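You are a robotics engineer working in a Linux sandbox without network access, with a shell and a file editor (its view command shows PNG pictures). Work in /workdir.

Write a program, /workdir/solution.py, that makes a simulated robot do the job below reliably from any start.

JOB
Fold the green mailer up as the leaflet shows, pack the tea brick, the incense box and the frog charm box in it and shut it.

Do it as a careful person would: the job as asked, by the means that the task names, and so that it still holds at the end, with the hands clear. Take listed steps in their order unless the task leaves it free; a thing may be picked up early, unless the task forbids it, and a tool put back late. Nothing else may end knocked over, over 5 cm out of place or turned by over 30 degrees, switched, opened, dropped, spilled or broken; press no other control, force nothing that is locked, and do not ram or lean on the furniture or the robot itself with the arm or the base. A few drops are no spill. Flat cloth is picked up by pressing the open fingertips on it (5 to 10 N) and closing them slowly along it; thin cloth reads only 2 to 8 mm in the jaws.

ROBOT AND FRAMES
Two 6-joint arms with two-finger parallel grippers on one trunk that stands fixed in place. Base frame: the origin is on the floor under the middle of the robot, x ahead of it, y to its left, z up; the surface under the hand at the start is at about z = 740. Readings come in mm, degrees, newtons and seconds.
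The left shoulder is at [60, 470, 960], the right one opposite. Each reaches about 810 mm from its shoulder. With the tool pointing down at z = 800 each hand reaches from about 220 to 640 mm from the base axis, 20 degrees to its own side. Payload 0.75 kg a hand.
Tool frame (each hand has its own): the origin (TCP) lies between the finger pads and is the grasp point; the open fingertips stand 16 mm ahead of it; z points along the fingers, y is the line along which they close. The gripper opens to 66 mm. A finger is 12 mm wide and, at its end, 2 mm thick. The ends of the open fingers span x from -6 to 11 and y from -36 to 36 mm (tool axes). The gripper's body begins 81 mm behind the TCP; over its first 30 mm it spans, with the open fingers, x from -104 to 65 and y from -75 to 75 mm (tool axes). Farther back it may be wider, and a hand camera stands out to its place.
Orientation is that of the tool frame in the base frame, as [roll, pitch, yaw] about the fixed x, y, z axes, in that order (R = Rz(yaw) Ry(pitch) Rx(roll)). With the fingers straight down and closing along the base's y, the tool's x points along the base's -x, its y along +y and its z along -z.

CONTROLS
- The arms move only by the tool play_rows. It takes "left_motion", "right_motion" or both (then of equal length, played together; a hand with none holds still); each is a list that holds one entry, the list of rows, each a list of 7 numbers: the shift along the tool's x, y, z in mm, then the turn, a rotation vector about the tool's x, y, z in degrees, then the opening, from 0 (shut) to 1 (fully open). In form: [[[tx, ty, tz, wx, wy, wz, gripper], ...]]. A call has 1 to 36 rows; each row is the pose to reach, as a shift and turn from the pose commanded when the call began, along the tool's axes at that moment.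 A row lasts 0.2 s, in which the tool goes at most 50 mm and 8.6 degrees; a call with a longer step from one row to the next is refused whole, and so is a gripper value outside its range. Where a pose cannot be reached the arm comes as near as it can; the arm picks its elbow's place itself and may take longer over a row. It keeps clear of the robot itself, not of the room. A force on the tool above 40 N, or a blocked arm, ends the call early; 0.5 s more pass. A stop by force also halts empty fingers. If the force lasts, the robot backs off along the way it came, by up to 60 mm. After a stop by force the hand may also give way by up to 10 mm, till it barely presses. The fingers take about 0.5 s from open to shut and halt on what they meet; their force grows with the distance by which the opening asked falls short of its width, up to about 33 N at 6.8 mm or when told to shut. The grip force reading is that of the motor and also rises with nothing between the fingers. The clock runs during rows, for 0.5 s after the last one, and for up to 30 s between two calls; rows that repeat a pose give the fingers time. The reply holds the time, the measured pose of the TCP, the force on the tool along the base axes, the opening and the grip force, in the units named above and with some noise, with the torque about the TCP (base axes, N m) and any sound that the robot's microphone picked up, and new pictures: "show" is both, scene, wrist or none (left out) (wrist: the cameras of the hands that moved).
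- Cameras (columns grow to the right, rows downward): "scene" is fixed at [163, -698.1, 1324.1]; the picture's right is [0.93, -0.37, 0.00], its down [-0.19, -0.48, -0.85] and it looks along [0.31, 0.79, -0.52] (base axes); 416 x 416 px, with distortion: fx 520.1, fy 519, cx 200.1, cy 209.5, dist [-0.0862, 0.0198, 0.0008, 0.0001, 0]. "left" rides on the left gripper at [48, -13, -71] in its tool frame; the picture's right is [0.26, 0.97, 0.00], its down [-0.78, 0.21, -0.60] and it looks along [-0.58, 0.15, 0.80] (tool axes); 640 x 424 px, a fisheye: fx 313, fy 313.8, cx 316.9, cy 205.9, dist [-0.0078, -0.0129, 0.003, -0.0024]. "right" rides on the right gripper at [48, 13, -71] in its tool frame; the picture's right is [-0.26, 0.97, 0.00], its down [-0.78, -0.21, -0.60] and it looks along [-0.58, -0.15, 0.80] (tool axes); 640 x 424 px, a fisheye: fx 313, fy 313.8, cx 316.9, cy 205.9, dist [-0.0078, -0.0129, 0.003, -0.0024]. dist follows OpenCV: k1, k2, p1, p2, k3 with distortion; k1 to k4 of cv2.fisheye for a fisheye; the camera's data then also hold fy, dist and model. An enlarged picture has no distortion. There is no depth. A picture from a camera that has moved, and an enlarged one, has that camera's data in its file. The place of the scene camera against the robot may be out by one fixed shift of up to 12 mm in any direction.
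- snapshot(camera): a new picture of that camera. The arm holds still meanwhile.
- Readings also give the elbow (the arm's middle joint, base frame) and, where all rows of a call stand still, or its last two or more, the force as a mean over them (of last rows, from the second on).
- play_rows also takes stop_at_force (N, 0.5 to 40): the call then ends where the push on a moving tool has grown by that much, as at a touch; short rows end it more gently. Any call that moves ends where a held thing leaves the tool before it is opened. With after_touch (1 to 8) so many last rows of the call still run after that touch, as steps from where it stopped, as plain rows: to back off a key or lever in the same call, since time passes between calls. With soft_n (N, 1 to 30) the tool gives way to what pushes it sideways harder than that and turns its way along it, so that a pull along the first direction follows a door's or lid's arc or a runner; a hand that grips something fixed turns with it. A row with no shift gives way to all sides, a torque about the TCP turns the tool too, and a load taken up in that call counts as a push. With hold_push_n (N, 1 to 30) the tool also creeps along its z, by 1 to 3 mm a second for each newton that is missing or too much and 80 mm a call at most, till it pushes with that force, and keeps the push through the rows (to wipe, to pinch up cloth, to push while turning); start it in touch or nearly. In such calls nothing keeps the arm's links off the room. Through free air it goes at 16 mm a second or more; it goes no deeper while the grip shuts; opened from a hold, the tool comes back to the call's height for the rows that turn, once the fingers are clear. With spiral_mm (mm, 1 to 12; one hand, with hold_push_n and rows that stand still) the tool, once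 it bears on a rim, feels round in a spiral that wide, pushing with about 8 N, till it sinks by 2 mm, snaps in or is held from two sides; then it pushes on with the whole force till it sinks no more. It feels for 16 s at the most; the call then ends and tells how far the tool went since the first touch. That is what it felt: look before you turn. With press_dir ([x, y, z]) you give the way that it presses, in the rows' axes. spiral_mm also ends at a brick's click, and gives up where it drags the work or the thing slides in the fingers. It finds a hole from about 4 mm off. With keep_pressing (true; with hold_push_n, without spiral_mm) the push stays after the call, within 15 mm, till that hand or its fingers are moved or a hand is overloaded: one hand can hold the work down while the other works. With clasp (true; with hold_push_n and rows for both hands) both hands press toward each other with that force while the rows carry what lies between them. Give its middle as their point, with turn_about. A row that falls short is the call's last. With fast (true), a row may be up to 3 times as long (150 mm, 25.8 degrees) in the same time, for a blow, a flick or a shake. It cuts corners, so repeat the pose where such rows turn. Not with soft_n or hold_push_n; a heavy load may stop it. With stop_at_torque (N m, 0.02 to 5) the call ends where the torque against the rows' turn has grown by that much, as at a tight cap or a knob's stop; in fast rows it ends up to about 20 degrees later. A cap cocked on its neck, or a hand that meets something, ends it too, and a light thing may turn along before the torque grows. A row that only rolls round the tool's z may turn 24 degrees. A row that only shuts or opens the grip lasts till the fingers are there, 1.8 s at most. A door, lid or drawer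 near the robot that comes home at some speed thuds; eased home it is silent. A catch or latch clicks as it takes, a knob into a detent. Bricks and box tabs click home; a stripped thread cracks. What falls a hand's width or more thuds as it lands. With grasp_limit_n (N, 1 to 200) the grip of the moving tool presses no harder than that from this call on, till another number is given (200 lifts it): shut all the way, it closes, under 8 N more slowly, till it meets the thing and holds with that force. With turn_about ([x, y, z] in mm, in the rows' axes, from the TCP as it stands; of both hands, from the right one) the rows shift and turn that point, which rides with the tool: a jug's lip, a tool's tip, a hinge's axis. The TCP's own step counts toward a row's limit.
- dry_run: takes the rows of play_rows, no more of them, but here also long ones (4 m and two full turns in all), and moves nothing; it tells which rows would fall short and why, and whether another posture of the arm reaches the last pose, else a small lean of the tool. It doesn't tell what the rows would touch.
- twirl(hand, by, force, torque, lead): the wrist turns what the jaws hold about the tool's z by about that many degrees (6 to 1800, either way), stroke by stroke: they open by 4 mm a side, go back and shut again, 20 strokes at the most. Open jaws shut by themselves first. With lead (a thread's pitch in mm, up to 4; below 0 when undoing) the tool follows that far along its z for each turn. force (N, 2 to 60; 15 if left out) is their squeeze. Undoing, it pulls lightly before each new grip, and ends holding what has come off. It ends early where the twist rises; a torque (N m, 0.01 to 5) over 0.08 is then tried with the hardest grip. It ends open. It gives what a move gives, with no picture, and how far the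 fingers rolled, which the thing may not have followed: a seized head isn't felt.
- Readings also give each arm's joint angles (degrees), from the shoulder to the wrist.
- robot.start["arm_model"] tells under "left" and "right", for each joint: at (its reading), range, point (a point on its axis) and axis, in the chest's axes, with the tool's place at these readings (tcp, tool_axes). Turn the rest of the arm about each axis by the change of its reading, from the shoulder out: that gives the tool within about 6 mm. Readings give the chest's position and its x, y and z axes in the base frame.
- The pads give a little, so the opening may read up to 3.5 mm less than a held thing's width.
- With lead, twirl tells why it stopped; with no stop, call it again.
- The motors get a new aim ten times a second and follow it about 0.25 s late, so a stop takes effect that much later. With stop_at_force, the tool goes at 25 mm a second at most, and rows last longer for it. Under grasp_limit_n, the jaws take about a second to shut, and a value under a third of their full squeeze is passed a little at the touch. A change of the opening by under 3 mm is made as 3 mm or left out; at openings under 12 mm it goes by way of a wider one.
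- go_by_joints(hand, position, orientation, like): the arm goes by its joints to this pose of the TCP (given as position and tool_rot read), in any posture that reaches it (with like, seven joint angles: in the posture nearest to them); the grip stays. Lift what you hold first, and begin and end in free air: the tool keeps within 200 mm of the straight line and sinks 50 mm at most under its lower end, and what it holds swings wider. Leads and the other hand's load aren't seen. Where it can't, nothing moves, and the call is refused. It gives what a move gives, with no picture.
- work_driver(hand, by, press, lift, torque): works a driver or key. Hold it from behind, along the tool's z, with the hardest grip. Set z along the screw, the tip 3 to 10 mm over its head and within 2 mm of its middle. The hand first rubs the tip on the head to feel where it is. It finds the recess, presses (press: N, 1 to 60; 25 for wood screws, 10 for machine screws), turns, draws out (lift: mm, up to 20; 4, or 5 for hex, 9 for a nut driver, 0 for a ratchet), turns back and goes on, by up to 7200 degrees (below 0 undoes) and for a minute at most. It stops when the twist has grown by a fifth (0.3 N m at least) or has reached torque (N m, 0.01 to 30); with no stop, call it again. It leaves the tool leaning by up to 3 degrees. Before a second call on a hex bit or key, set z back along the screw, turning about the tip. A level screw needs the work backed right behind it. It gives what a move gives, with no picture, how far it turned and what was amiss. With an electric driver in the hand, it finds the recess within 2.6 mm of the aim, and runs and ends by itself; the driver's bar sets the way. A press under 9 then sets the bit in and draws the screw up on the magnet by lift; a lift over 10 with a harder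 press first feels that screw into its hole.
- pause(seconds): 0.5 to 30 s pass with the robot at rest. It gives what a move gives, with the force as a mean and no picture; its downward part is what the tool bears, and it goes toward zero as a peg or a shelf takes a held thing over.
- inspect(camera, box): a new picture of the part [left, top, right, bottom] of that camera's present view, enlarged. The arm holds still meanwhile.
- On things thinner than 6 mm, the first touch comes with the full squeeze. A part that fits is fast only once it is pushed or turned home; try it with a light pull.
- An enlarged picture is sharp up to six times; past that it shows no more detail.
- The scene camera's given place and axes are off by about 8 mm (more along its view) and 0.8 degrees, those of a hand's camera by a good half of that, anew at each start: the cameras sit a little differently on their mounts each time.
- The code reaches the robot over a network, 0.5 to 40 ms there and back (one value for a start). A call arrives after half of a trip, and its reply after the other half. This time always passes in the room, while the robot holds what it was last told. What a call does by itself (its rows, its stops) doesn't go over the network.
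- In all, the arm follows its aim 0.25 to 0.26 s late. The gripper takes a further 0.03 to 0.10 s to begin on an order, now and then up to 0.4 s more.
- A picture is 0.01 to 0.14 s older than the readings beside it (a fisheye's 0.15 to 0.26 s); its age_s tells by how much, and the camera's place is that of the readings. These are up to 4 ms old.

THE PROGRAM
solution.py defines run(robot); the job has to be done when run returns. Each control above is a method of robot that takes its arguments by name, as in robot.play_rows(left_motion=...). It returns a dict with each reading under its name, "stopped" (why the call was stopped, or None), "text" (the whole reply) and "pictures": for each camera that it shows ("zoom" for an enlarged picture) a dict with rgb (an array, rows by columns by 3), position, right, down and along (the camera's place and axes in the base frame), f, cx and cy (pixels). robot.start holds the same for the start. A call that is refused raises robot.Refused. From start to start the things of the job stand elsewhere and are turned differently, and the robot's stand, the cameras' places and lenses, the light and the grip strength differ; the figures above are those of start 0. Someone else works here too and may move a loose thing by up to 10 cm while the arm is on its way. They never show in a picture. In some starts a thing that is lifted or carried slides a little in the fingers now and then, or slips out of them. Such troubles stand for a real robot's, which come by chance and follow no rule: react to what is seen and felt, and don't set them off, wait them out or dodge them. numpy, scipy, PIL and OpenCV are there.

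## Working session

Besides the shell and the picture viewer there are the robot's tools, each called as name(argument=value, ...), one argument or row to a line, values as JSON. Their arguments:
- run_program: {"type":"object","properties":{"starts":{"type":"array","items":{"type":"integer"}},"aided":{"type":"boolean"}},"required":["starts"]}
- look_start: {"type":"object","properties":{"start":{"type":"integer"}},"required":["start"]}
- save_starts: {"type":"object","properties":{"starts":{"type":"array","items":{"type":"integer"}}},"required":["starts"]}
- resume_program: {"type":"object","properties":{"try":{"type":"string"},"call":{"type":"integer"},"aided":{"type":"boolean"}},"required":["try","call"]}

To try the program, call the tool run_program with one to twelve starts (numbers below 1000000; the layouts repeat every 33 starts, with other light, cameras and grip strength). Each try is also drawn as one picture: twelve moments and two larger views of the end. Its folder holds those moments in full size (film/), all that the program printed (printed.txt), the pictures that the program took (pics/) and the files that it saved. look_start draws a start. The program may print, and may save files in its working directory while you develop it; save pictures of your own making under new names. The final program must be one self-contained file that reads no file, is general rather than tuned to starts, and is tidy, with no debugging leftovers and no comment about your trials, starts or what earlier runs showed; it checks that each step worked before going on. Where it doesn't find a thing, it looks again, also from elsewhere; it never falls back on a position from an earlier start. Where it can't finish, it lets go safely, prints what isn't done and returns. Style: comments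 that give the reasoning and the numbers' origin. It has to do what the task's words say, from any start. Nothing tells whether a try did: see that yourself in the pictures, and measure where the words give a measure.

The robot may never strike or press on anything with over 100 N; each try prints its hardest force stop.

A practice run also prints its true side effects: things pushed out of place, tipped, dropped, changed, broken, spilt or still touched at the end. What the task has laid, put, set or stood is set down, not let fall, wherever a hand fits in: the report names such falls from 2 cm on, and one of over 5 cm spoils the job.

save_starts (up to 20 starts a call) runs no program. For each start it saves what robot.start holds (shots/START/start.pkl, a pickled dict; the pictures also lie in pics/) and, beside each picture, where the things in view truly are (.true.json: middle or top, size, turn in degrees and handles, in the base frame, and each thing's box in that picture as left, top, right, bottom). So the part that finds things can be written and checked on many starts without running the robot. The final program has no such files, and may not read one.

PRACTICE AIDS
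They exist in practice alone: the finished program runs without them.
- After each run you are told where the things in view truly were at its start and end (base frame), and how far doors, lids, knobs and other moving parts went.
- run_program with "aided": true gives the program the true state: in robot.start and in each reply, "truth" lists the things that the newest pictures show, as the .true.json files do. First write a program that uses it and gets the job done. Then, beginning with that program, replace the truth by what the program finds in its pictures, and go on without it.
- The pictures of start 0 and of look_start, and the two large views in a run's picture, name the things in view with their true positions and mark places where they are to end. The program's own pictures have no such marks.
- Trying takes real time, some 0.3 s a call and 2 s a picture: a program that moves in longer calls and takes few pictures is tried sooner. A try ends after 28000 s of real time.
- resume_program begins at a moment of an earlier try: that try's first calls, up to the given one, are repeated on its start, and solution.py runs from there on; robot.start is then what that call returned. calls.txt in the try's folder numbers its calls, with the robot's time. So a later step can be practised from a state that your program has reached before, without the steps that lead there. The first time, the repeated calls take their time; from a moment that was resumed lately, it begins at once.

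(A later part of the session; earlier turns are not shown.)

run_program(
  starts=[14],
  aided=true,
)

```text
start 14: the program ran to its end; ended at 47 s after 23 calls; force stops 0; side effects: post box is still touched; picture: runs/012_start14/film.png
truly, at the start (base frame, mm): green mailer middle [336.0, 28.0, 741.0], turned -83.0 degrees; tea brick middle [613.0, 257.0, 748.0], turned -56.0 degrees; green mailer inside top [340.0, 29.0, 743.0], turned -83.0 degrees; incense box middle [611.0, -247.0, 748.0], turned 165.0 degrees; frog charm box middle [409.0, -309.0, 748.0], turned 163.0 degrees; green mailer left outer wall middle [320.0, 149.0, 741.0], turned to -0.0 degrees (shut 90.0, open 0.0); green mailer left wall top middle [316.0, 186.0, 741.0], turned to -0.0 degrees (shut 90.0, open 0.0); green mailer left back ear middle [404.0, 145.0, 741.0], turned to 0.0 degrees (shut 90.0, open 0.0); green mailer left inner wall middle [311.0, 221.0, 741.0], turned to -0.0 degrees (shut 90.0, open 0.0); green mailer left front ear middle [240.0, 124.0, 741.0], turned to -0.0 degrees (shut 90.0, open 0.0); green mailer back wall middle [420.0, 39.0, 741.0], turned to -0.0 degrees (shut 90.0, open 0.0); green mailer front wall middle [253.0, 17.0, 741.0], turned to 0.0 degrees (shut 90.0, open 0.0); green mailer left lid wing middle [487.0, 150.0, 741.0], turned to 0.0 degrees (shut 90.0, open 0.0); green mailer right inner wall middle [361.0, -165.0, 741.0], turned to -0.0 degrees (shut 90.0, open 0.0); green mailer right wall top middle [357.0, -129.0, 741.0], turned to -0.0 degrees (shut 90.0, open 0.0); green mailer lid middle [501.0, 50.0, 741.0], turned to -0.0 degrees (shut 90.0, open 0.0)
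truly, at the end (base frame, mm): green mailer middle [339.0, 32.0, 741.0], turned -83.0 degrees; tea brick middle [613.0, 257.0, 748.0], turned -56.0 degrees; green mailer inside top [343.0, 32.0, 743.0], turned -83.0 degrees; incense box middle [611.0, -247.0, 748.0], turned 165.0 degrees; frog charm box middle [409.0, -309.0, 748.0], turned 163.0 degrees; green mailer right outer wall middle [353.0, -89.0, 742.0], turned to 0.0 degrees (shut 90.0, open 0.0); green mailer right back ear middle [434.0, -65.0, 742.0], turned to 0.0 degrees (shut 90.0, open 0.0); green mailer left lid wing middle [492.0, 152.0, 742.0], turned to 0.8 degrees (shut 90.0, open 0.0); green mailer back wall middle [423.0, 42.0, 742.0], turned to 0.0 degrees (shut 90.0, open 0.0); green mailer right wall top middle [358.0, -126.0, 742.0], turned to -0.0 degrees (shut 90.0, open 0.0); green mailer right front ear middle [270.0, -84.0, 742.0], turned to 0.0 degrees (shut 90.0, open 0.0); green mailer front wall middle [256.0, 22.0, 742.0], turned to 0.0 degrees (shut 90.0, open 0.0); green mailer left back ear middle [409.0, 148.0, 742.0], turned to 0.0 degrees (shut 90.0, open 0.0); green mailer lid middle [505.0, 51.0, 742.0], turned to -0.0 degrees (shut 90.0, open 0.0); green mailer right inner wall middle [362.0, -161.0, 742.0], turned to -0.0 degrees (shut 90.0, open 0.0); green mailer tuck flap middle [583.0, 60.0, 741.0], turned to 0.0 degrees (shut 90.0, open 0.0)
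truly, parts that move: green mailer left outer wall turns from 90 (shut) to 0 (open) degrees: -0 at the start, -0 to -0 on the way, -0 at the end; green mailer left wall top turns from 90 (shut) to 0 (open) degrees: -0 at the start, -0 to -0 on the way, -0 at the end; green mailer left back ear turns from 90 (shut) to 0 (open) degrees: 0 at the start, 0 to 0 on the way, 0 at the end; green mailer left inner wall turns from 90 (shut) to 0 (open) degrees: -0 at the start, -0 to -0 on the way, -0 at the end; green mailer left front ear turns from 90 (shut) to 0 (open) degrees: -0 at the start, -0 to -0 on the way, -0 at the end; green mailer back wall turns from 90 (shut) to 0 (open) degrees: -0 at the start, -0 to -0 on the way, 0 at the end; green mailer front wall turns from 90 (shut) to 0 (open) degrees: 0 at the start, 0 to 0 on the way, 0 at the end; green mailer left lid wing turns from 90 (shut) to 0 (open) degrees: 0 at the start, 0 to 0.9 on the way, 0.8 at the end
[  33.2   38.8   79.7    9.3   52.6 -143.5] [-0.3 -0.4 -0.1 -0.  -0.  -0. ] [ 52.7  33.2  97.1  26.9  23.3 -47.6]
hover L [-0.9  2.4 -2.9] [ 1. -1.  3.] R [-2.1 -1.3 -3.9] [-0.  0.  2.] m 336 28 741 7 0 | 
down L [-0.9  2.8  3.8] [-6.  5. 18.] R [1.2 2.3 1.6] [ 2.  4. 22.] m 339 32 741 7 0 | 
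tip [174.2 143.5   2.3]
in L [1.7 2.3 0.7] [ 2.  0. -0.] R [1.1 2.1 1.7] [ 3.  0. 24.] m 339 32 741 7 0 | 
a10 L [-0.2  0.1  0.1] [-0. -0. -2.] R [1.  2.1 1.7] [ 2.  1. 22.] m 339 32 741 7 0 | llw=1
a30 L [-0.6  1.5 -1. ] [ 0.  1. -3.] R [1.  2.1 1.7] [ 2. -0. 22.] m 339 32 741 7 0 | llw=1
a60 L [-2.   2.4 -4.9] [-6.  6.  0.] R [1.  2.1 1.7] [ 2.  0. 22.] m 339 32 741 7 0 | llw=1
free L [0.  0.3 0.2] [ 7. -5. -4.] R [1.  2.1 1.7] [ 1.  0. 22.] m 339 32 741 7 0 | llw=1
wait L [-0.3  2.2  3.7] [ 3. -2. -2.] R [1.  2.1 1.7] [ 1.  1. 23.] m 339 32 741 7 0 | llw=1
MARK a 23
```

```bash
cd /workdir; cat > tmp/j.py <<'E'
exec(open('/workdir/dev/env.py').read())
np.set_printoptions(precision=2,suppress=True,linewidth=200)
L=load(sys.argv[1]); prev=None
for h in sys.argv[2:]:
  prev=None
  for d in L:
    if 'left_position' not in d: continue
    a=d['arm'][h]
    if prev is not None and np.abs(a['qc']-prev['qc']).max()>0:
        print(d['n'],d['tag'],h[0],'mv',(a['q']-prev['q']).round(1),'lead',a['qc']-a['q'],'err',a['q']-a['qd'],np.round(d[h+'_wrist_force']))
    prev=a
E
python3 tmp/j.py 012_start14 left right; dev/v.sh 3 420 'v0[2-6]*.png'
```

```text
3  l mv [ -18.6   21.3   -1.1    9.3  -30.1 -195.2] lead [-0.07 -0.14 -0.82  0.08 -0.31 -0.05] err [-0.08  0.14  0.24  0.07  0.06 -0.13] [-5.  4.  1.]
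4  l mv [-0.1  5.   1.1  0.9 -6.2 -1.6] lead [ 0.05 -0.13 -0.21 -0.07 -0.07  0.38] err [-0.2   0.13  0.39  0.22 -0.18 -0.56] [ 1. -1.  3.]
6  l mv [-0.1  0.8  0.1  0.2 -0.7  0.1] lead [ 0.1   0.67 -0.24 -0.03 -0.96 -0.1 ] err [-0.25 -0.67  0.42  0.18  0.71 -0.08] [-8.  6. 15.]
10 rest l mv [ 0.  -0.1 -0.  -0.2  0.1  0.5] lead [-0.05 -1.33 -0.19  0.21 -0.06 -0.49] err [ 0.05 -0.06 -0.01 -0.21  0.06  0.49] [-1.  1.  4.]
14  l mv [ 0.5 -1.2  0.2 -0.5  0.5  0.4] lead [ 0.07 -2.69 -0.73  0.07  0.39 -0.04] err [ 0.08 -0.1   0.15 -0.22 -0.14  0.22] [-0. -0. -2.]
16  l mv [ 0.6 -1.1 -1.7 -0.6  2.9  1.4] lead [ 0.11 -2.73 -0.91  0.21  0.38 -0.06] err [ 0.04 -0.08  0.33 -0.36 -0.13  0.24] [ 0.  1. -3.]
18  l mv [ 1.8  1.  -5.5 -0.8  4.6  3. ] lead [ 0.07 -0.25 -1.06  0.22  0.42 -0.21] err [ 0.08  0.25  0.48 -0.37 -0.17  0.39] [-6.  6.  0.]
20  l mv [-0.8 -3.1  1.1  0.1  1.6 -1.3] lead [-0.21 -2.89  0.32  0.13  0.03  0.04] err [ 0.06  0.04 -0.14 -0.28  0.22 -0.22] [ 7. -5. -4.]
3  r mv [ 11.4  22.9  15.3  26.9 -65.3 -88.8] lead [ 0.12 -0.33  0.18  0.78 -0.51 -0.75] err [ 0.03  0.33 -0.   -0.63  0.26  0.57] [ 0. -0.  2.]
4  r mv [-0.   6.1  0.4  9.2 -5.6 -9.9] lead [ 0.14 -0.31 -0.06 -0.35 -0.21  0.36] err [ 0.01  0.31  0.24  0.5  -0.04 -0.54] [-0.  0.  2.]
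6  r mv [ 0.   0.8 -0.6  1.3 -0.6 -1.2] lead [ 0.12  0.11 -0.34  0.25 -0.46 -0.4 ] err [ 0.03 -0.11 -0.24 -0.1   0.21  0.22] [-3. -4.  7.]
7 press r mv [ 0.1  0.1 -0.1 -0.3 -0.2  0.2] lead [ 0.03  1.19  0.36  0.39  0.09 -0.62] err [ 0.12 -0.01 -0.38 -0.37 -0.02  0.44] [ 0.  1. 13.]
8 press r mv [-0.   0.1 -0.   0.1  0.  -0. ] lead [ 0.04  2.33  0.95  0.16  0.39 -0.62] err [ 0.11  0.04 -0.41 -0.28  0.    0.44] [ 2.  4. 22.]
```

View /workdir/tmp/s.png

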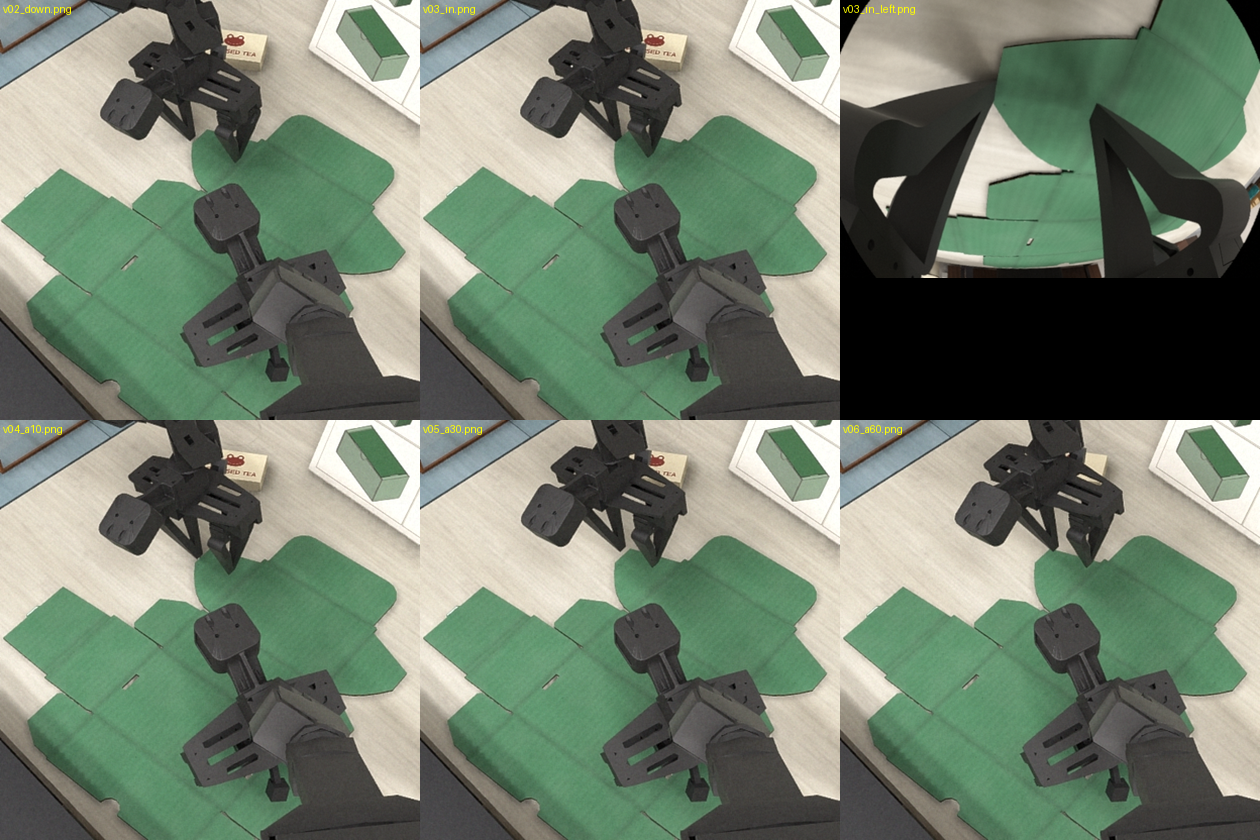

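```bash
cd /workdir/dev; cat > e9.py <<'E'
def run(robot):
    b=Bot(robot,14); rng=np.random.default_rng(int(robot.start['left_position'][0]*10))
    try:
        for h in HANDS: b.joint_to(h,b.A[h].q)
        b.c=V(0,0,740); b.M=np.eye(3)
        for k in range(22):
            Q={}
            for h,s in(('left',1),('right',-1)):
                a=b.A[h]
                while 1:
                    p=V(rng.uniform(280,520),s*rng.uniform(60,260),740+rng.uniform(130,200)); R=tool(-s*rng.uniform(0,130),rng.uniform(0,65),rng.uniform(-180,180))
                    q,e=a.solve(p,R,V(*a.qd[:3],0,60,0))
                    if e<.1 and q[4]>18 and abs(q[5])<160 and abs(q[3])<110 and q[2]>35 and (s*(hand_points(h,1)@R.T+p)[:,1]).min()>25 and (hand_points(h,1)@R.T+p)[:,0].max()<580 and abs(q[5]-a.qd[5])<100: break
                Q[h]=q
            n=int(max(np.abs((Q[h]-b.A[h].qd)*[2,2,1.5,1,1,1]).max() for h in Q)/6)+2
            b.play({h:[(b.A[h].qd+(Q[h]-b.A[h].qd)*i/n,0) for i in range(1,n+1)] for h in Q},'big')
            for j in range(4):
                P={}
                for h in Q:
                    d=rng.choice([-1,1],6)*rng.uniform(.8,2,6)*(1 if j<2 else .35); P[h]=[(b.A[h].qd+d*i/3,0) for i in(1,2,3)]
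                b.play(P,'mid' if j<2 else 'small')
            b.call('pause','pause',seconds=2)
    finally: b.save()
E
./mk.sh kin.py clear.py ctl.py e9.py
```

```text
(no output)
```

run_program(
  starts=[14,9,21],
)

```text
start 14: the program ran to its end; ended at 272 s after 136 calls; force stops 0; side effects: none; picture: runs/013_start14/film.png
truly, at the start (base frame, mm): green mailer middle [336.0, 28.0, 741.0], turned -83.0 degrees; tea brick middle [613.0, 257.0, 748.0], turned -56.0 degrees; green mailer inside top [340.0, 29.0, 743.0], turned -83.0 degrees; incense box middle [611.0, -247.0, 748.0], turned 165.0 degrees; frog charm box middle [409.0, -309.0, 748.0], turned 163.0 degrees; green mailer left outer wall middle [320.0, 149.0, 741.0], turned to -0.0 degrees (shut 90.0, open 0.0); green mailer left wall top middle [316.0, 186.0, 741.0], turned to -0.0 degrees (shut 90.0, open 0.0); green mailer left back ear middle [404.0, 145.0, 741.0], turned to 0.0 degrees (shut 90.0, open 0.0); green mailer left inner wall middle [311.0, 221.0, 741.0], turned to -0.0 degrees (shut 90.0, open 0.0); green mailer left front ear middle [240.0, 124.0, 741.0], turned to -0.0 degrees (shut 90.0, open 0.0); green mailer back wall middle [420.0, 39.0, 741.0], turned to -0.0 degrees (shut 90.0, open 0.0); green mailer front wall middle [253.0, 17.0, 741.0], turned to 0.0 degrees (shut 90.0, open 0.0); green mailer left lid wing middle [487.0, 150.0, 741.0], turned to 0.0 degrees (shut 90.0, open 0.0); green mailer right inner wall middle [361.0, -165.0, 741.0], turned to -0.0 degrees (shut 90.0, open 0.0); green mailer right wall top middle [357.0, -129.0, 741.0], turned to -0.0 degrees (shut 90.0, open 0.0); green mailer lid middle [501.0, 50.0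, 741.0], turned to -0.0 degrees (shut 90.0, open 0.0)
truly, at the end (base frame, mm): green mailer middle [336.0, 28.0, 741.0], turned -83.0 degrees; tea brick middle [613.0, 257.0, 748.0], turned -56.0 degrees; green mailer inside top [340.0, 29.0, 743.0], turned -83.0 degrees; incense box middle [611.0, -247.0, 748.0], turned 165.0 degrees; frog charm box middle [409.0, -309.0, 748.0], turned 163.0 degrees; green mailer left back ear middle [404.0, 145.0, 741.0], turned to 0.0 degrees (shut 90.0, open 0.0); green mailer back wall middle [420.0, 39.0, 741.0], turned to -0.0 degrees (shut 90.0, open 0.0); green mailer left lid wing middle [487.0, 150.0, 741.0], turned to 0.0 degrees (shut 90.0, open 0.0); green mailer lid middle [501.0, 50.0, 741.0], turned to -0.0 degrees (shut 90.0, open 0.0); green mailer left outer wall middle [320.0, 149.0, 741.0], turned to -0.0 degrees (shut 90.0, open 0.0); green mailer left wall top middle [316.0, 186.0, 741.0], turned to -0.0 degrees (shut 90.0, open 0.0); green mailer right inner wall middle [361.0, -165.0, 741.0], turned to -0.0 degrees (shut 90.0, open 0.0); green mailer right wall top middle [357.0, -129.0, 741.0], turned to -0.0 degrees (shut 90.0, open 0.0); green mailer left inner wall middle [311.0, 221.0, 741.0], turned to -0.0 degrees (shut 90.0, open 0.0); green mailer tuck flap middle [579.0, 60.0, 741.0], turned to -0.0 degrees (shut 90.0, open 0.0); green mailer right front ear middle [268.0, -89.0, 741.0], turned to -0.0 degrees (shut 90.0, open 0.0)
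truly, parts that move: green mailer left outer wall turns from 90 (shut) to 0 (open) degrees: -0 at the start, -0 to -0 on the way, -0 at the end; green mailer left wall top turns from 90 (shut) to 0 (open) degrees: -0 at the start, -0 to -0 on the way, -0 at the end; green mailer left back ear turns from 90 (shut) to 0 (open) degrees: 0 at the start, 0 to 0 on the way, 0 at the end; green mailer left inner wall turns from 90 (shut) to 0 (open) degrees: -0 at the start, -0 to -0 on the way, -0 at the end; green mailer left front ear turns from 90 (shut) to 0 (open) degrees: -0 at the start, -0 to -0 on the way, -0 at the end; green mailer back wall turns from 90 (shut) to 0 (open) degrees: -0 at the start, -0 to -0 on the way, -0 at the end; green mailer front wall turns from 90 (shut) to 0 (open) degrees: 0 at the start, 0 to 0 on the way, 0 at the end; green mailer left lid wing turns from 90 (shut) to 0 (open) degrees: 0 at the start, 0 to 0 on the way, 0 at the end

start 9: the program ran to its end; ended at 240 s after 134 calls; force stops 0; side effects: none; picture: runs/013_start9/film.png
truly, at the start (base frame, mm): green mailer middle [341.0, -35.0, 741.0], turned -89.0 degrees; tea brick middle [485.0, 315.0, 748.0], turned 140.0 degrees; green mailer inside top [345.0, -35.0, 743.0], turned -89.0 degrees; incense box middle [612.0, -179.0, 748.0], turned 156.0 degrees; frog charm box middle [458.0, -210.0, 748.0], turned -148.0 degrees; green mailer left front ear middle [256.0, 70.0, 741.0], turned to -0.0 degrees (shut 90.0, open 0.0); green mailer left outer wall middle [338.0, 87.0, 741.0], turned to -0.0 degrees (shut 90.0, open 0.0); green mailer left wall top middle [337.0, 124.0, 741.0], turned to -0.0 degrees (shut 90.0, open 0.0);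 green mailer left inner wall middle [336.0, 160.0, 741.0], turned to -0.0 degrees (shut 90.0, open 0.0); green mailer right front ear middle [261.0, -144.0, 741.0], turned to -0.0 degrees (shut 90.0, open 0.0); green mailer front wall middle [257.0, -37.0, 741.0], turned to -0.0 degrees (shut 90.0, open 0.0); green mailer right outer wall middle [344.0, -157.0, 741.0], turned to -0.0 degrees (shut 90.0, open 0.0); green mailer left back ear middle [421.0, 74.0, 741.0], turned to 0.0 degrees (shut 90.0, open 0.0); green mailer right wall top middle [345.0, -194.0, 741.0], turned to -0.0 degrees (shut 90.0, open 0.0); green mailer right inner wall middle [346.0, -230.0, 741.0], turned to -0.0 degrees (shut 90.0, open 0.0); green mailer right back ear middle [426.0, -140.0, 741.0], turned to 0.0 degrees (shut 90.0, open 0.0)
truly, at the end (base frame, mm): green mailer middle [341.0, -35.0, 741.0], turned -89.0 degrees; tea brick middle [485.0, 315.0, 748.0], turned 140.0 degrees; green mailer inside top [345.0, -35.0, 743.0], turned -89.0 degrees; incense box middle [612.0, -179.0, 748.0], turned 156.0 degrees; frog charm box middle [458.0, -210.0, 748.0], turned -148.0 degrees; green mailer right back ear middle [426.0, -140.0, 741.0], turned to 0.0 degrees (shut 90.0, open 0.0); green mailer right inner wall middle [346.0, -230.0, 741.0], turned to -0.0 degrees (shut 90.0, open 0.0); green mailer left inner wall middle [336.0, 160.0, 741.0], turned to -0.0 degrees (shut 90.0, open 0.0); green mailer right wall top middle [345.0, -194.0, 741.0], turned to -0.0 degrees (shut 90.0, open 0.0); green mailer right lid wing middle [509.0, -132.0, 741.0], turned to 0.0 degrees (shut 90.0, open 0.0); green mailer left wall top middle [337.0, 124.0, 741.0], turned to -0.0 degrees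 (shut 90.0, open 0.0); green mailer right outer wall middle [344.0, -157.0, 741.0], turned to -0.0 degrees (shut 90.0, open 0.0); green mailer left outer wall middle [338.0, 87.0, 741.0], turned to -0.0 degrees (shut 90.0, open 0.0); green mailer left back ear middle [421.0, 74.0, 741.0], turned to 0.0 degrees (shut 90.0, open 0.0); green mailer left front ear middle [256.0, 70.0, 741.0], turned to -0.0 degrees (shut 90.0, open 0.0); green mailer back wall middle [425.0, -33.0, 741.0], turned to -0.0 degrees (shut 90.0, open 0.0)
truly, parts that move: green mailer left front ear turns from 90 (shut) to 0 (open) degrees: -0 at the start, -0 to -0 on the way, -0 at the end; green mailer left outer wall turns from 90 (shut) to 0 (open) degrees: -0 at the start, -0 to -0 on the way, -0 at the end; green mailer left wall top turns from 90 (shut) to 0 (open) degrees: -0 at the start, -0 to -0 on the way, -0 at the end; green mailer left inner wall turns from 90 (shut) to 0 (open) degrees: -0 at the start, -0 to -0 on the way, -0 at the end; green mailer right front ear turns from 90 (shut) to 0 (open) degrees: -0 at the start, -0 to -0 on the way, -0 at the end; green mailer front wall turns from 90 (shut) to 0 (open) degrees: -0 at the start, -0 to -0 on the way, -0 at the end; green mailer right outer wall turns from 90 (shut) to 0 (open) degrees: -0 at the start, -0 to -0 on the way, -0 at the end; green mailer left back ear turns from 90 (shut) to 0 (open) degrees: 0 at the start, 0 to 0 on the way, 0 at the end

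start 21: the program ran to its end; ended at 247 s after 134 calls; force stops 0; side effects: none; picture: runs/013_start21/film.png
truly, at the start (base frame, mm): green mailer middle [312.0, 101.0, 741.0], turned -119.0 degrees; tea brick middle [530.0, 280.0, 748.0], turned 147.0 degrees; green mailer inside top [315.0, 99.0, 743.0], turned -119.0 degrees; incense box middle [390.0, -233.0, 748.0], turned -118.0 degrees; frog charm box middle [506.0, -216.0, 748.0], turned -59.0 degrees; green mailer left wall top middle [388.0, 241.0, 741.0], turned to -0.0 degrees (shut 90.0, open 0.0); green mailer left back ear middle [436.0, 156.0, 741.0], turned to 0.0 degrees (shut 90.0, open 0.0); green mailer left outer wall middle [370.0, 208.0, 741.0], turned to -0.0 degrees (shut 90.0, open 0.0); green mailer left inner wall middle [405.0, 272.0, 741.0], turned to -0.0 degrees (shut 90.0, open 0.0); green mailer left lid wing middle [506.0, 111.0, 741.0], turned to 0.0 degrees (shut 90.0, open 0.0); green mailer left front ear middle [291.0, 235.0, 741.0], turned to -0.0 degrees (shut 90.0, open 0.0); green mailer back wall middle [385.0, 61.0, 741.0], turned to -0.0 degrees (shut 90.0, open 0.0); green mailer lid middle [458.0, 21.0, 741.0], turned to -0.0 degrees (shut 90.0, open 0.0); green mailer front wall middle [238.0, 142.0, 741.0], turned to 0.0 degrees (shut 90.0, open 0.0); green mailer right lid wing middle [408.0, -67.0, 741.0], turned to 0.0 degrees (shut 90.0, open 0.0); green mailer right back ear middle [332.0, -32.0, 741.0], turned to 0.0 degrees (shut 90.0, open 0.0)
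truly, at the end (base frame, mm): green mailer middle [312.0, 101.0, 741.0], turned -119.0 degrees; tea brick middle [530.0, 280.0, 748.0], turned 147.0 degrees; green mailer inside top [315.0, 99.0, 743.0], turned -119.0 degrees; incense box middle [390.0, -233.0, 748.0], turned -118.0 degrees; frog charm box middle [506.0, -216.0, 748.0], turned -59.0 degrees; green mailer left lid wing middle [506.0, 111.0, 741.0], turned to 0.0 degrees (shut 90.0, open 0.0); green mailer left back ear middle [436.0, 156.0, 741.0], turned to 0.0 degrees (shut 90.0, open 0.0); green mailer right lid wing middle [408.0, -67.0, 741.0], turned to 0.0 degrees (shut 90.0, open 0.0); green mailer lid middle [458.0, 21.0, 741.0], turned to -0.0 degrees (shut 90.0, open 0.0); green mailer back wall middle [385.0, 61.0, 741.0], turned to -0.0 degrees (shut 90.0, open 0.0); green mailer right back ear middle [332.0, -32.0, 741.0], turned to 0.0 degrees (shut 90.0, open 0.0); green mailer left outer wall middle [370.0, 208.0, 741.0], turned to -0.0 degrees (shut 90.0, open 0.0); green mailer tuck flap middle [526.0, -17.0, 741.0], turned to -0.0 degrees (shut 90.0, open 0.0); green mailer left wall top middle [388.0, 241.0, 741.0], turned to -0.0 degrees (shut 90.0, open 0.0); green mailer left inner wall middle [405.0, 272.0, 741.0], turned to -0.0 degrees (shut 90.0, open 0.0); green mailer right inner wall middle [218.0, -69.0, 741.0], turned to -0.0 degrees (shut 90.0, open 0.0)
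truly, parts that move: green mailer left wall top turns from 90 (shut) to 0 (open) degrees: -0 at the start, -0 to -0 on the way, -0 at the end; green mailer left back ear turns from 90 (shut) to 0 (open) degrees: 0 at the start, 0 to 0 on the way, 0 at the end; green mailer left outer wall turns from 90 (shut) to 0 (open) degrees: -0 at the start, -0 to -0 on the way, -0 at the end; green mailer left inner wall turns from 90 (shut) to 0 (open) degrees: -0 at the start, -0 to -0 on the way, -0 at the end; green mailer left lid wing turns from 90 (shut) to 0 (open) degrees: 0 at the start, 0 to 0 on the way, 0 at the end; green mailer left front ear turns from 90 (shut) to 0 (open) degrees: -0 at the start, -0 to -0 on the way, -0 at the end; green mailer back wall turns from 90 (shut) to 0 (open) degrees: -0 at the start, -0 to -0 on the way, -0 at the end; green mailer lid turns from 90 (shut) to 0 (open) degrees: -0 at the start, -0 to -0 on the way, -0 at the end
```

```bash
cd /workdir; cat > tmp/lead.py <<'E'
exec(open('/workdir/dev/env.py').read())
np.set_printoptions(precision=2,suppress=True,linewidth=200)
D={}
for st in(14,9,21):
    L=load(f'013_start{st}')
    for h in HANDS:
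        K=Kin(L[0],h); rows=[]; prev=None
        for d in L:
            a=d['arm'][h]
            if prev is not None and d['tag'] in('big','mid','small','pause'):
                p,R,A,P=K.chain(a['q'])
                arm=lambda X: np.cross(X-P,[0,0,-1.]).__mul__(A).sum(1)   # gravity moment arm per joint
                rows.append(dict(tag=d['tag'],mv=a['q']-prev['q'],dq=a['qd']-prev['qd'],lead=a['qc']-a['q'],el=arm(P[2]),wr=arm(P[4]),tcp=arm(p),cam=arm(p+R@V(-80,0,-110)),q=a['q']))
            prev=a
        D[st,h]=rows
pickle.dump(D,open('tmp/leadD.pkl','wb'))
pan=[]
for j in range(6):
  for st in (14,9,21):
    S=[]
    for h in HANDS:
      for sg in(1,-1):
        r=[x for x in D[st,h] if x['tag']!='pause' and x['mv'][j]*sg>.15 and x['dq'][j]*sg>0]
        S.append((np.array([(x['wr'][j] if j<3 else x['tcp'][j]) if j not in(0,5) else (x['q'][0] if j==0 else x['cam'][5]) for x in r]),np.array([x['lead'][j] for x in r])))
    pan.append((f's{st} j{j}',S))
scatter(pan,6,size=230)
for k,r in D.items(): print(k,'pause drift',np.abs([x['mv'] for x in r if x['tag']=='pause']).mean(0))
E
python3 tmp/lead.py
```

```text
(14, 'left') pause drift [0.05 0.08 0.13 0.05 0.07 0.06]
(14, 'right') pause drift [0.05 0.07 0.1  0.07 0.05 0.04]
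(9, 'left') pause drift [0.03 0.06 0.11 0.07 0.06 0.04]
(9, 'right') pause drift [0.04 0.07 0.11 0.04 0.04 0.03]
(21, 'left') pause drift [0.03 0.07 0.12 0.04 0.09 0.03]
(21, 'right') pause drift [0.03 0.05 0.11 0.1  0.04 0.09]
```

View /workdir/tmp/s.png

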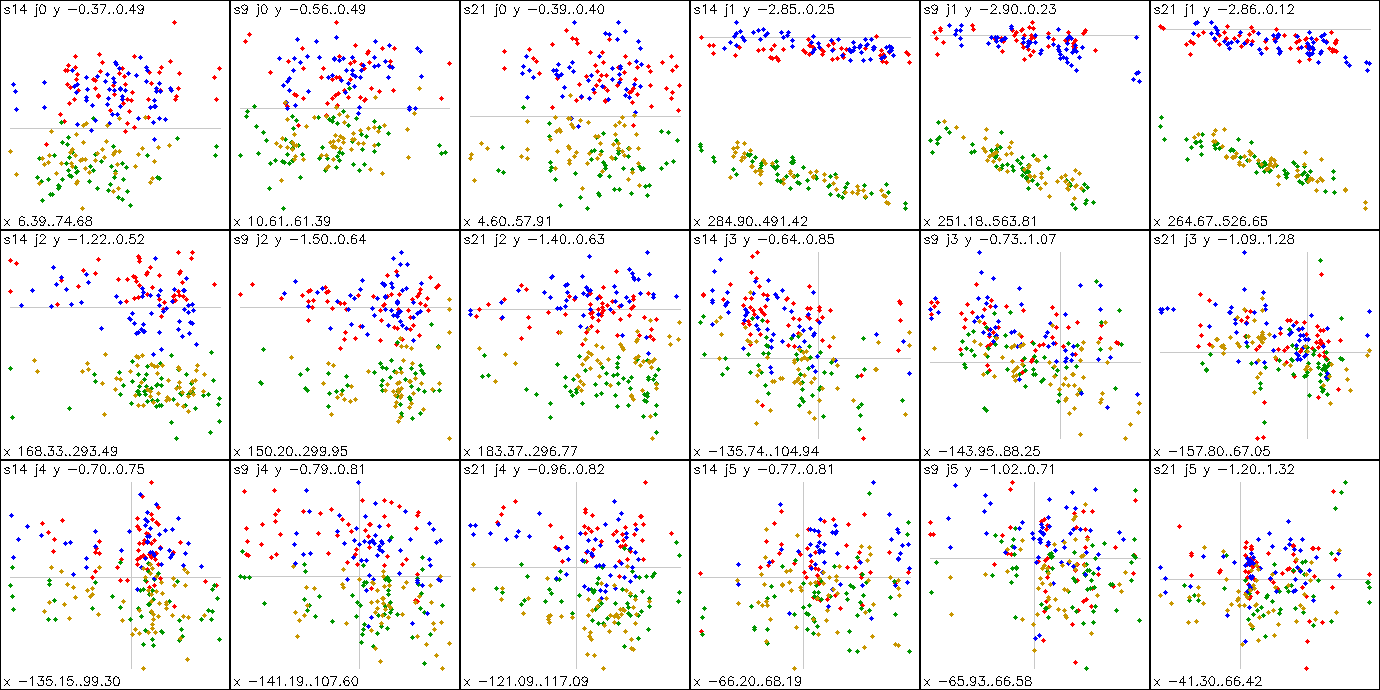

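```bash
cd /workdir; cat > tmp/lead2.py <<'E'
exec(open('/workdir/dev/env.py').read())
np.set_printoptions(precision=2,suppress=True,linewidth=200)
D=pickle.load(open('tmp/leadD.pkl','rb'))
for key,r in D.items():
    st,h=key; K=Kin(load(f'013_start{st}')[0],h); res=np.full((len(r),6),np.nan); out=[]
    for j in range(6):
        idx=[i for i,x in enumerate(r) if x['tag']!='pause' and abs(x['mv'][j])>.15 and x['mv'][j]*x['dq'][j]>0]
        d=np.array([np.sign(r[i]['mv'][j]) for i in idx]); g=np.array([(r[i]['wr'][j]/400 if j==1 else r[i]['wr'][j]/250 if j==2 else r[i]['tcp'][j]/100) for i in idx]); y=np.array([r[i]['lead'][j] for i in idx])
        A=np.c_[g,d*g] if j in(1,2) else np.c_[d,g] if j in(3,4) else d[:,None]
        c=np.linalg.lstsq(A,y,rcond=None)[0]; res[idx,j]=y-A@c; out.append(f'{c} {np.nanstd(res[:,j]):.2f}')
    print(key,*out)
    ok=~np.isnan(res).any(1); C=np.array([K.jac(x['q'])@e for x,e in zip(r,res)])
    tags=np.array([x['tag'] for x in r])
    print('   cart sd',np.nanstd(C,0),'big',np.nanstd(C[tags=='big'],0)[:3],'small',np.nanstd(C[tags=='small'],0)[:3],'lag1',np.array([np.corrcoef(*(lambda m:(C[:-1][m,k],C[1:][m,k]))(ok[:-1]&ok[1:]&(tags[1:]!='big')))[0,1] for k in range(6)]))
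    Pz=np.array([K.jac(x['q'])@x['mv'] for x in r if x['tag']=='pause']); print('   pause cart',Pz.mean(0),Pz.std(0))
E
python3 tmp/lead2.py
```

```text
(14, 'left') [0.19] 0.10 [-1.32  1.08] 0.13 [-0.26  0.5 ] 0.17 [ 0.21 -0.25] 0.21 [ 0.21 -0.08] 0.18 [0.15] 0.24
   cart sd [0.51 0.61 0.92 0.13 0.17 0.14] big [0.38 0.59 0.78] small [0.57 0.59 0.89] lag1 [ 0.26  0.33  0.36 -0.44  0.42  0.19]
   pause cart [-0.01  0.12  0.13  0.   -0.02  0.02] [0.72 0.44 0.89 0.12 0.14 0.09]
(14, 'right') [0.15] 0.09 [-1.26  1.13] 0.14 [-0.35  0.34] 0.17 [ 0.15 -0.21] 0.20 [ 0.22 -0.04] 0.17 [0.17] 0.24
   cart sd [0.59 0.55 0.87 0.14 0.16 0.14] big [0.53 0.62 0.7 ] small [0.59 0.5  0.85] lag1 [0.3  0.27 0.37 0.33 0.21 0.19]
   pause cart [ 0.13  0.19  0.29  0.02 -0.03  0.01] [0.61 0.64 0.64 0.12 0.13 0.08]
(9, 'left') [0.19] 0.12 [-1.18  1.11] 0.16 [-0.42  0.42] 0.23 [ 0.11 -0.21] 0.23 [ 0.26 -0.1 ] 0.22 [0.09] 0.32
   cart sd [0.91 0.79 1.22 0.14 0.19 0.15] big [0.62 0.96 0.82] small [0.9  0.71 1.46] lag1 [0.38 0.32 0.4  0.09 0.09 0.24]
   pause cart [-0.05 -0.04  0.25 -0.02  0.03 -0.  ] [0.63 0.48 0.68 0.11 0.11 0.06]
(9, 'right') [0.19] 0.11 [-1.21  1.02] 0.18 [-0.36  0.44] 0.28 [ 0.16 -0.31] 0.24 [ 0.24 -0.14] 0.23 [0.18] 0.28
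   cart sd [0.8  0.73 1.01 0.14 0.16 0.16] big [0.68 0.6  1.18] small [0.9  0.64 0.82] lag1 [ 0.05  0.27  0.3   0.04 -0.03  0.18]
   pause cart [-0.05  0.02  0.15  0.01  0.01 -0.02] [0.64 0.54 0.81 0.1  0.12 0.07]
(21, 'left') [0.19] 0.09 [-1.18  0.99] 0.13 [-0.41  0.38] 0.18 [ 0.13 -0.04] 0.33 [ 0.28 -0.  ] 0.20 [0.11] 0.39
   cart sd [0.7  0.59 1.07 0.17 0.17 0.17] big [0.65 0.7  1.11] small [0.77 0.46 1.24] lag1 [0.35 0.37 0.38 0.14 0.28 0.06]
   pause cart [ 0.2  -0.16  0.32 -0.02 -0.01  0.01] [0.44 0.49 0.64 0.08 0.13 0.06]
(21, 'right') [0.15] 0.09 [-1.19  0.95] 0.15 [-0.21  0.35] 0.23 [ 0.12 -0.33] 0.25 [ 0.29 -0.2 ] 0.21 [0.18] 0.30
   cart sd [0.67 0.63 0.98 0.14 0.16 0.15] big [0.54 0.6  0.59] small [0.64 0.5  1.09] lag1 [ 0.38  0.21  0.32  0.11  0.18 -0.16]
   pause cart [-0.06 -0.09  0.01  0.01  0.02 -0.01] [0.56 0.47 0.81 0.12 0.11 0.12]
```

```bash
cd /workdir/dev; python3 - <<'E'
s=open('ctl.py').read()
a=s.index("        P=s.K.chain(q)[3]; reach"); b=s.index("    def camera")
s=s[:a]+"""        p,R,A,P=s.K.chain(q); arm=lambda X:(np.cross(X-P,[0,0,-1.])*A).sum(1); w=arm(P[4]); t=arm(p)/100
        sag=V(0,-1.22*w[1]/400,-.33*w[2]/250,-.23*t[3],-.1*t[4],0); band=V(.18,1.05*w[1]/400,.4*w[2]/250,.15,.25,.15)
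        return sag+band*d+s.K.jac(q)[:3].T@s.push*(.18/np.pi)/V(2.5,3.4,4,1.3,1.4,.5)
"""+s[b:]
open('ctl.py','w').write(s)
E
cat > e8.py <<'E'
def run(robot):
    b=Bot(robot,14)
    try:
        b.home(); at=(80,40,60)
        Rh=tool(70,30,0); Rs=tool(-90,8,90)
        b.swing(left=lower((175,141,60),Rs),right=shut((20,-50,60),Rh,0))
        b.go(right=shut((20,-50,12),Rh,0),v=8); b.go(right=shut((20,-50,4),Rh,0),v=2); b.press('right',(0,0,-15)); b.look('held',at=at); b.frame()
        b.go(left=lower((175,140.5,12),Rs),v=8); b.look('hover',at=at)
        b.go(left=lower((175,140.5,-.5),Rs),v=2);  b.look('down',at=at)
        p=b.tip('left')-lower((0,0,0),Rs)[0]; print('tip',p)
        e=V(175,140.5,p[2]-1)
        b.go(left=[lower(e-[0,k*2.4,0],Rs,1-k*2.4/33) for k in range(1,6)]); b.look('in',at=at,cams=['left'])
        g=1-12/33; e=V(175,128.5,p[2]); print('tip',b.tip('left')-lower((0,0,0),Rs,g)[0])
        H=((0,77.1,1.5),(1,0,0)); d=lower((0,0,0),Rs,g)[0]
        arc=lambda a,e=e:(about((e,Rs,g),*H,a)[0]+d,Rs,g)
        for a0,a1 in((0,5),(5,10),(10,30),(30,60)):
            b.go(left=[arc(a) for a in np.arange(a0+2.5,a1+1,2.5)]); b.look(f'a{a1}',at=at)
        b.go(left=arc(60,e+[0,20,0]),v=4); b.look('free',at=at)
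        b.call('pause',seconds=20); b.look('wait',at=at); b.mark('a')
    finally: b.save()
E
./mk.sh kin.py clear.py ctl.py e8.py
```

```text
(no output)
```

run_program(
  starts=[14],
  aided=true,
)

```text
start 14: the program ran to its end; ended at 50 s after 27 calls; force stops 0; side effects: post box is still touched; picture: runs/014_start14/film.png
truly, at the start (base frame, mm): green mailer middle [336.0, 28.0, 741.0], turned -83.0 degrees; tea brick middle [613.0, 257.0, 748.0], turned -56.0 degrees; green mailer inside top [340.0, 29.0, 743.0], turned -83.0 degrees; incense box middle [611.0, -247.0, 748.0], turned 165.0 degrees; frog charm box middle [409.0, -309.0, 748.0], turned 163.0 degrees; green mailer left outer wall middle [320.0, 149.0, 741.0], turned to -0.0 degrees (shut 90.0, open 0.0); green mailer left wall top middle [316.0, 186.0, 741.0], turned to -0.0 degrees (shut 90.0, open 0.0); green mailer left back ear middle [404.0, 145.0, 741.0], turned to 0.0 degrees (shut 90.0, open 0.0); green mailer left inner wall middle [311.0, 221.0, 741.0], turned to -0.0 degrees (shut 90.0, open 0.0); green mailer left front ear middle [240.0, 124.0, 741.0], turned to -0.0 degrees (shut 90.0, open 0.0); green mailer back wall middle [420.0, 39.0, 741.0], turned to -0.0 degrees (shut 90.0, open 0.0); green mailer front wall middle [253.0, 17.0, 741.0], turned to 0.0 degrees (shut 90.0, open 0.0); green mailer left lid wing middle [487.0, 150.0, 741.0], turned to 0.0 degrees (shut 90.0, open 0.0); green mailer right inner wall middle [361.0, -165.0, 741.0], turned to -0.0 degrees (shut 90.0, open 0.0); green mailer right wall top middle [357.0, -129.0, 741.0], turned to -0.0 degrees (shut 90.0, open 0.0); green mailer lid middle [501.0, 50.0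, 741.0], turned to -0.0 degrees (shut 90.0, open 0.0)
truly, at the end (base frame, mm): green mailer middle [337.0, 29.0, 741.0], turned -83.0 degrees; tea brick middle [613.0, 257.0, 748.0], turned -56.0 degrees; green mailer inside top [341.0, 30.0, 743.0], turned -83.0 degrees; incense box middle [611.0, -247.0, 748.0], turned 165.0 degrees; frog charm box middle [409.0, -309.0, 748.0], turned 163.0 degrees; green mailer right outer wall middle [352.0, -92.0, 742.0], turned to 0.0 degrees (shut 90.0, open 0.0); green mailer left lid wing middle [490.0, 150.0, 742.0], turned to 1.4 degrees (shut 90.0, open 0.0); green mailer right back ear middle [432.0, -67.0, 742.0], turned to 0.0 degrees (shut 90.0, open 0.0); green mailer back wall middle [421.0, 40.0, 742.0], turned to 0.0 degrees (shut 90.0, open 0.0); green mailer right wall top middle [357.0, -128.0, 742.0], turned to -0.0 degrees (shut 90.0, open 0.0); green mailer right front ear middle [268.0, -87.0, 742.0], turned to 0.0 degrees (shut 90.0, open 0.0); green mailer front wall middle [254.0, 19.0, 742.0], turned to 0.0 degrees (shut 90.0, open 0.0); green mailer left back ear middle [406.0, 146.0, 742.0], turned to 0.0 degrees (shut 90.0, open 0.0); green mailer lid middle [503.0, 49.0, 742.0], turned to -0.0 degrees (shut 90.0, open 0.0); green mailer right inner wall middle [361.0, -164.0, 742.0], turned to -0.0 degrees (shut 90.0, open 0.0); green mailer tuck flap middle [581.0, 59.0, 742.0], turned to 0.0 degrees (shut 90.0, open 0.0)
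truly, parts that move: green mailer left outer wall turns from 90 (shut) to 0 (open) degrees: -0 at the start, -0 to -0 on the way, -0 at the end; green mailer left wall top turns from 90 (shut) to 0 (open) degrees: -0 at the start, -0 to -0 on the way, -0 at the end; green mailer left back ear turns from 90 (shut) to 0 (open) degrees: 0 at the start, 0 to 0 on the way, 0 at the end; green mailer left inner wall turns from 90 (shut) to 0 (open) degrees: -0 at the start, -0 to -0 on the way, -0 at the end; green mailer left front ear turns from 90 (shut) to 0 (open) degrees: -0 at the start, -0 to -0 on the way, -0 at the end; green mailer back wall turns from 90 (shut) to 0 (open) degrees: -0 at the start, -0 to -0 on the way, 0 at the end; green mailer front wall turns from 90 (shut) to 0 (open) degrees: 0 at the start, 0 to 0 on the way, 0 at the end; green mailer left lid wing turns from 90 (shut) to 0 (open) degrees: 0 at the start, 0 to 1.4 on the way, 1.4 at the end
held L [ 2.  -0.3  0.1] [-5.  2.  1.] R [0.  0.9 0.8] [-0. -2. 20.] m 337 29 741 7 0 | 
hover L [ 0.1  1.8 -1.3] [ 1. -0.  2.] R [0.1 1.  0.7] [-3. -5. 23.] m 337 29 741 7 0 | 
down L [-0.1  2.2  2.5] [-4.  2. 11.] R [0.2 1.  0.7] [ 0. -3. 22.] m 337 29 741 7 0 | 
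tip [174.9 142.7   2. ]
in L [2.2 5.  1.2] [-6.  7.  8.] R [0.4 0.8 0.7] [-1. -4. 23.] m 337 29 741 7 0 | 
tip [177.2 133.5   2.2]
a5 L [ 1.9  5.5 -3.2] [ 4. -0. -3.] R [0.3 1.  0.7] [-3. -8. 26.] m 337 29 741 7 0 | 
a10 L [ 1.5  3.1 -0.6] [ 0.  2. -4.] R [0.3 1.  0.7] [-2. -6. 24.] m 337 29 741 7 0 | llw=1
a30 L [0.2 0.6 0.3] [-1.  1. -5.] R [0.3 1.  0.7] [-3. -6. 24.] m 337 29 741 7 0 | llw=1
a60 L [-0.6  0.7 -1.3] [-6.  5.  0.] R [0.3 1.  0.7] [-2. -5. 25.] m 337 29 741 7 0 | llw=1
free L [ 0.1 -0.1  1. ] [ 7. -5. -2.] R [0.3 1.  0.7] [-2. -4. 25.] m 337 29 741 7 0 | llw=1
wait L [-0.   1.5  5.2] [ 1. -2. -1.] R [0.5 1.3 0.7] [ 0. -2. 24.] m 337 29 741 7 0 | llw=1
MARK a 27
```

```bash
cd /workdir/dev; sed -i "s/={t\['now'\]:.0f}/={t['now']:.1f}/; s/abs(t\['now'\])>0.6/abs(t['now'])>0.25/" ctl.py; cat > e8.py <<'E'
def run(robot):
    b=Bot(robot,14)
    try:
        b.home(); at=(175,120,10)
        Rh=tool(70,30,0); Rs=tool(-90,25,90)
        b.swing(left=lower((175,141,60),Rs),right=shut((30,-50,60),Rh,0))
        b.go(right=shut((30,-50,12),Rh,0),v=8); b.go(right=shut((30,-50,4),Rh,0),v=2); b.press('right',(0,0,-20)); b.look('held'); b.frame()
        b.go(left=lower((175,139,12),Rs),v=8); b.look('hover',at=at,mm=60)
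        b.go(left=lower((175,138,1),Rs),v=2); b.mark('down')
        d=lower((0,0,0),Rs)[0]
        def show(t): b.look(t,at=at,mm=60); print('   tip',b.tip('left')-d)
        show('down')
        b.go(left=lower((175,135,1.5),Rs),v=2); show('in')
        b.press('left',(0,-12,0)); show('push')
        for z in(2.5,4,5.5,7,9,12,16):
            b.go(left=lower((175,77+np.sqrt(57**2-(z-1.5)**2),z),Rs),v=.5); show(f'z{z}')
    finally: b.save()
E
./mk.sh kin.py clear.py ctl.py e8.py
```

```text
(no output)
```

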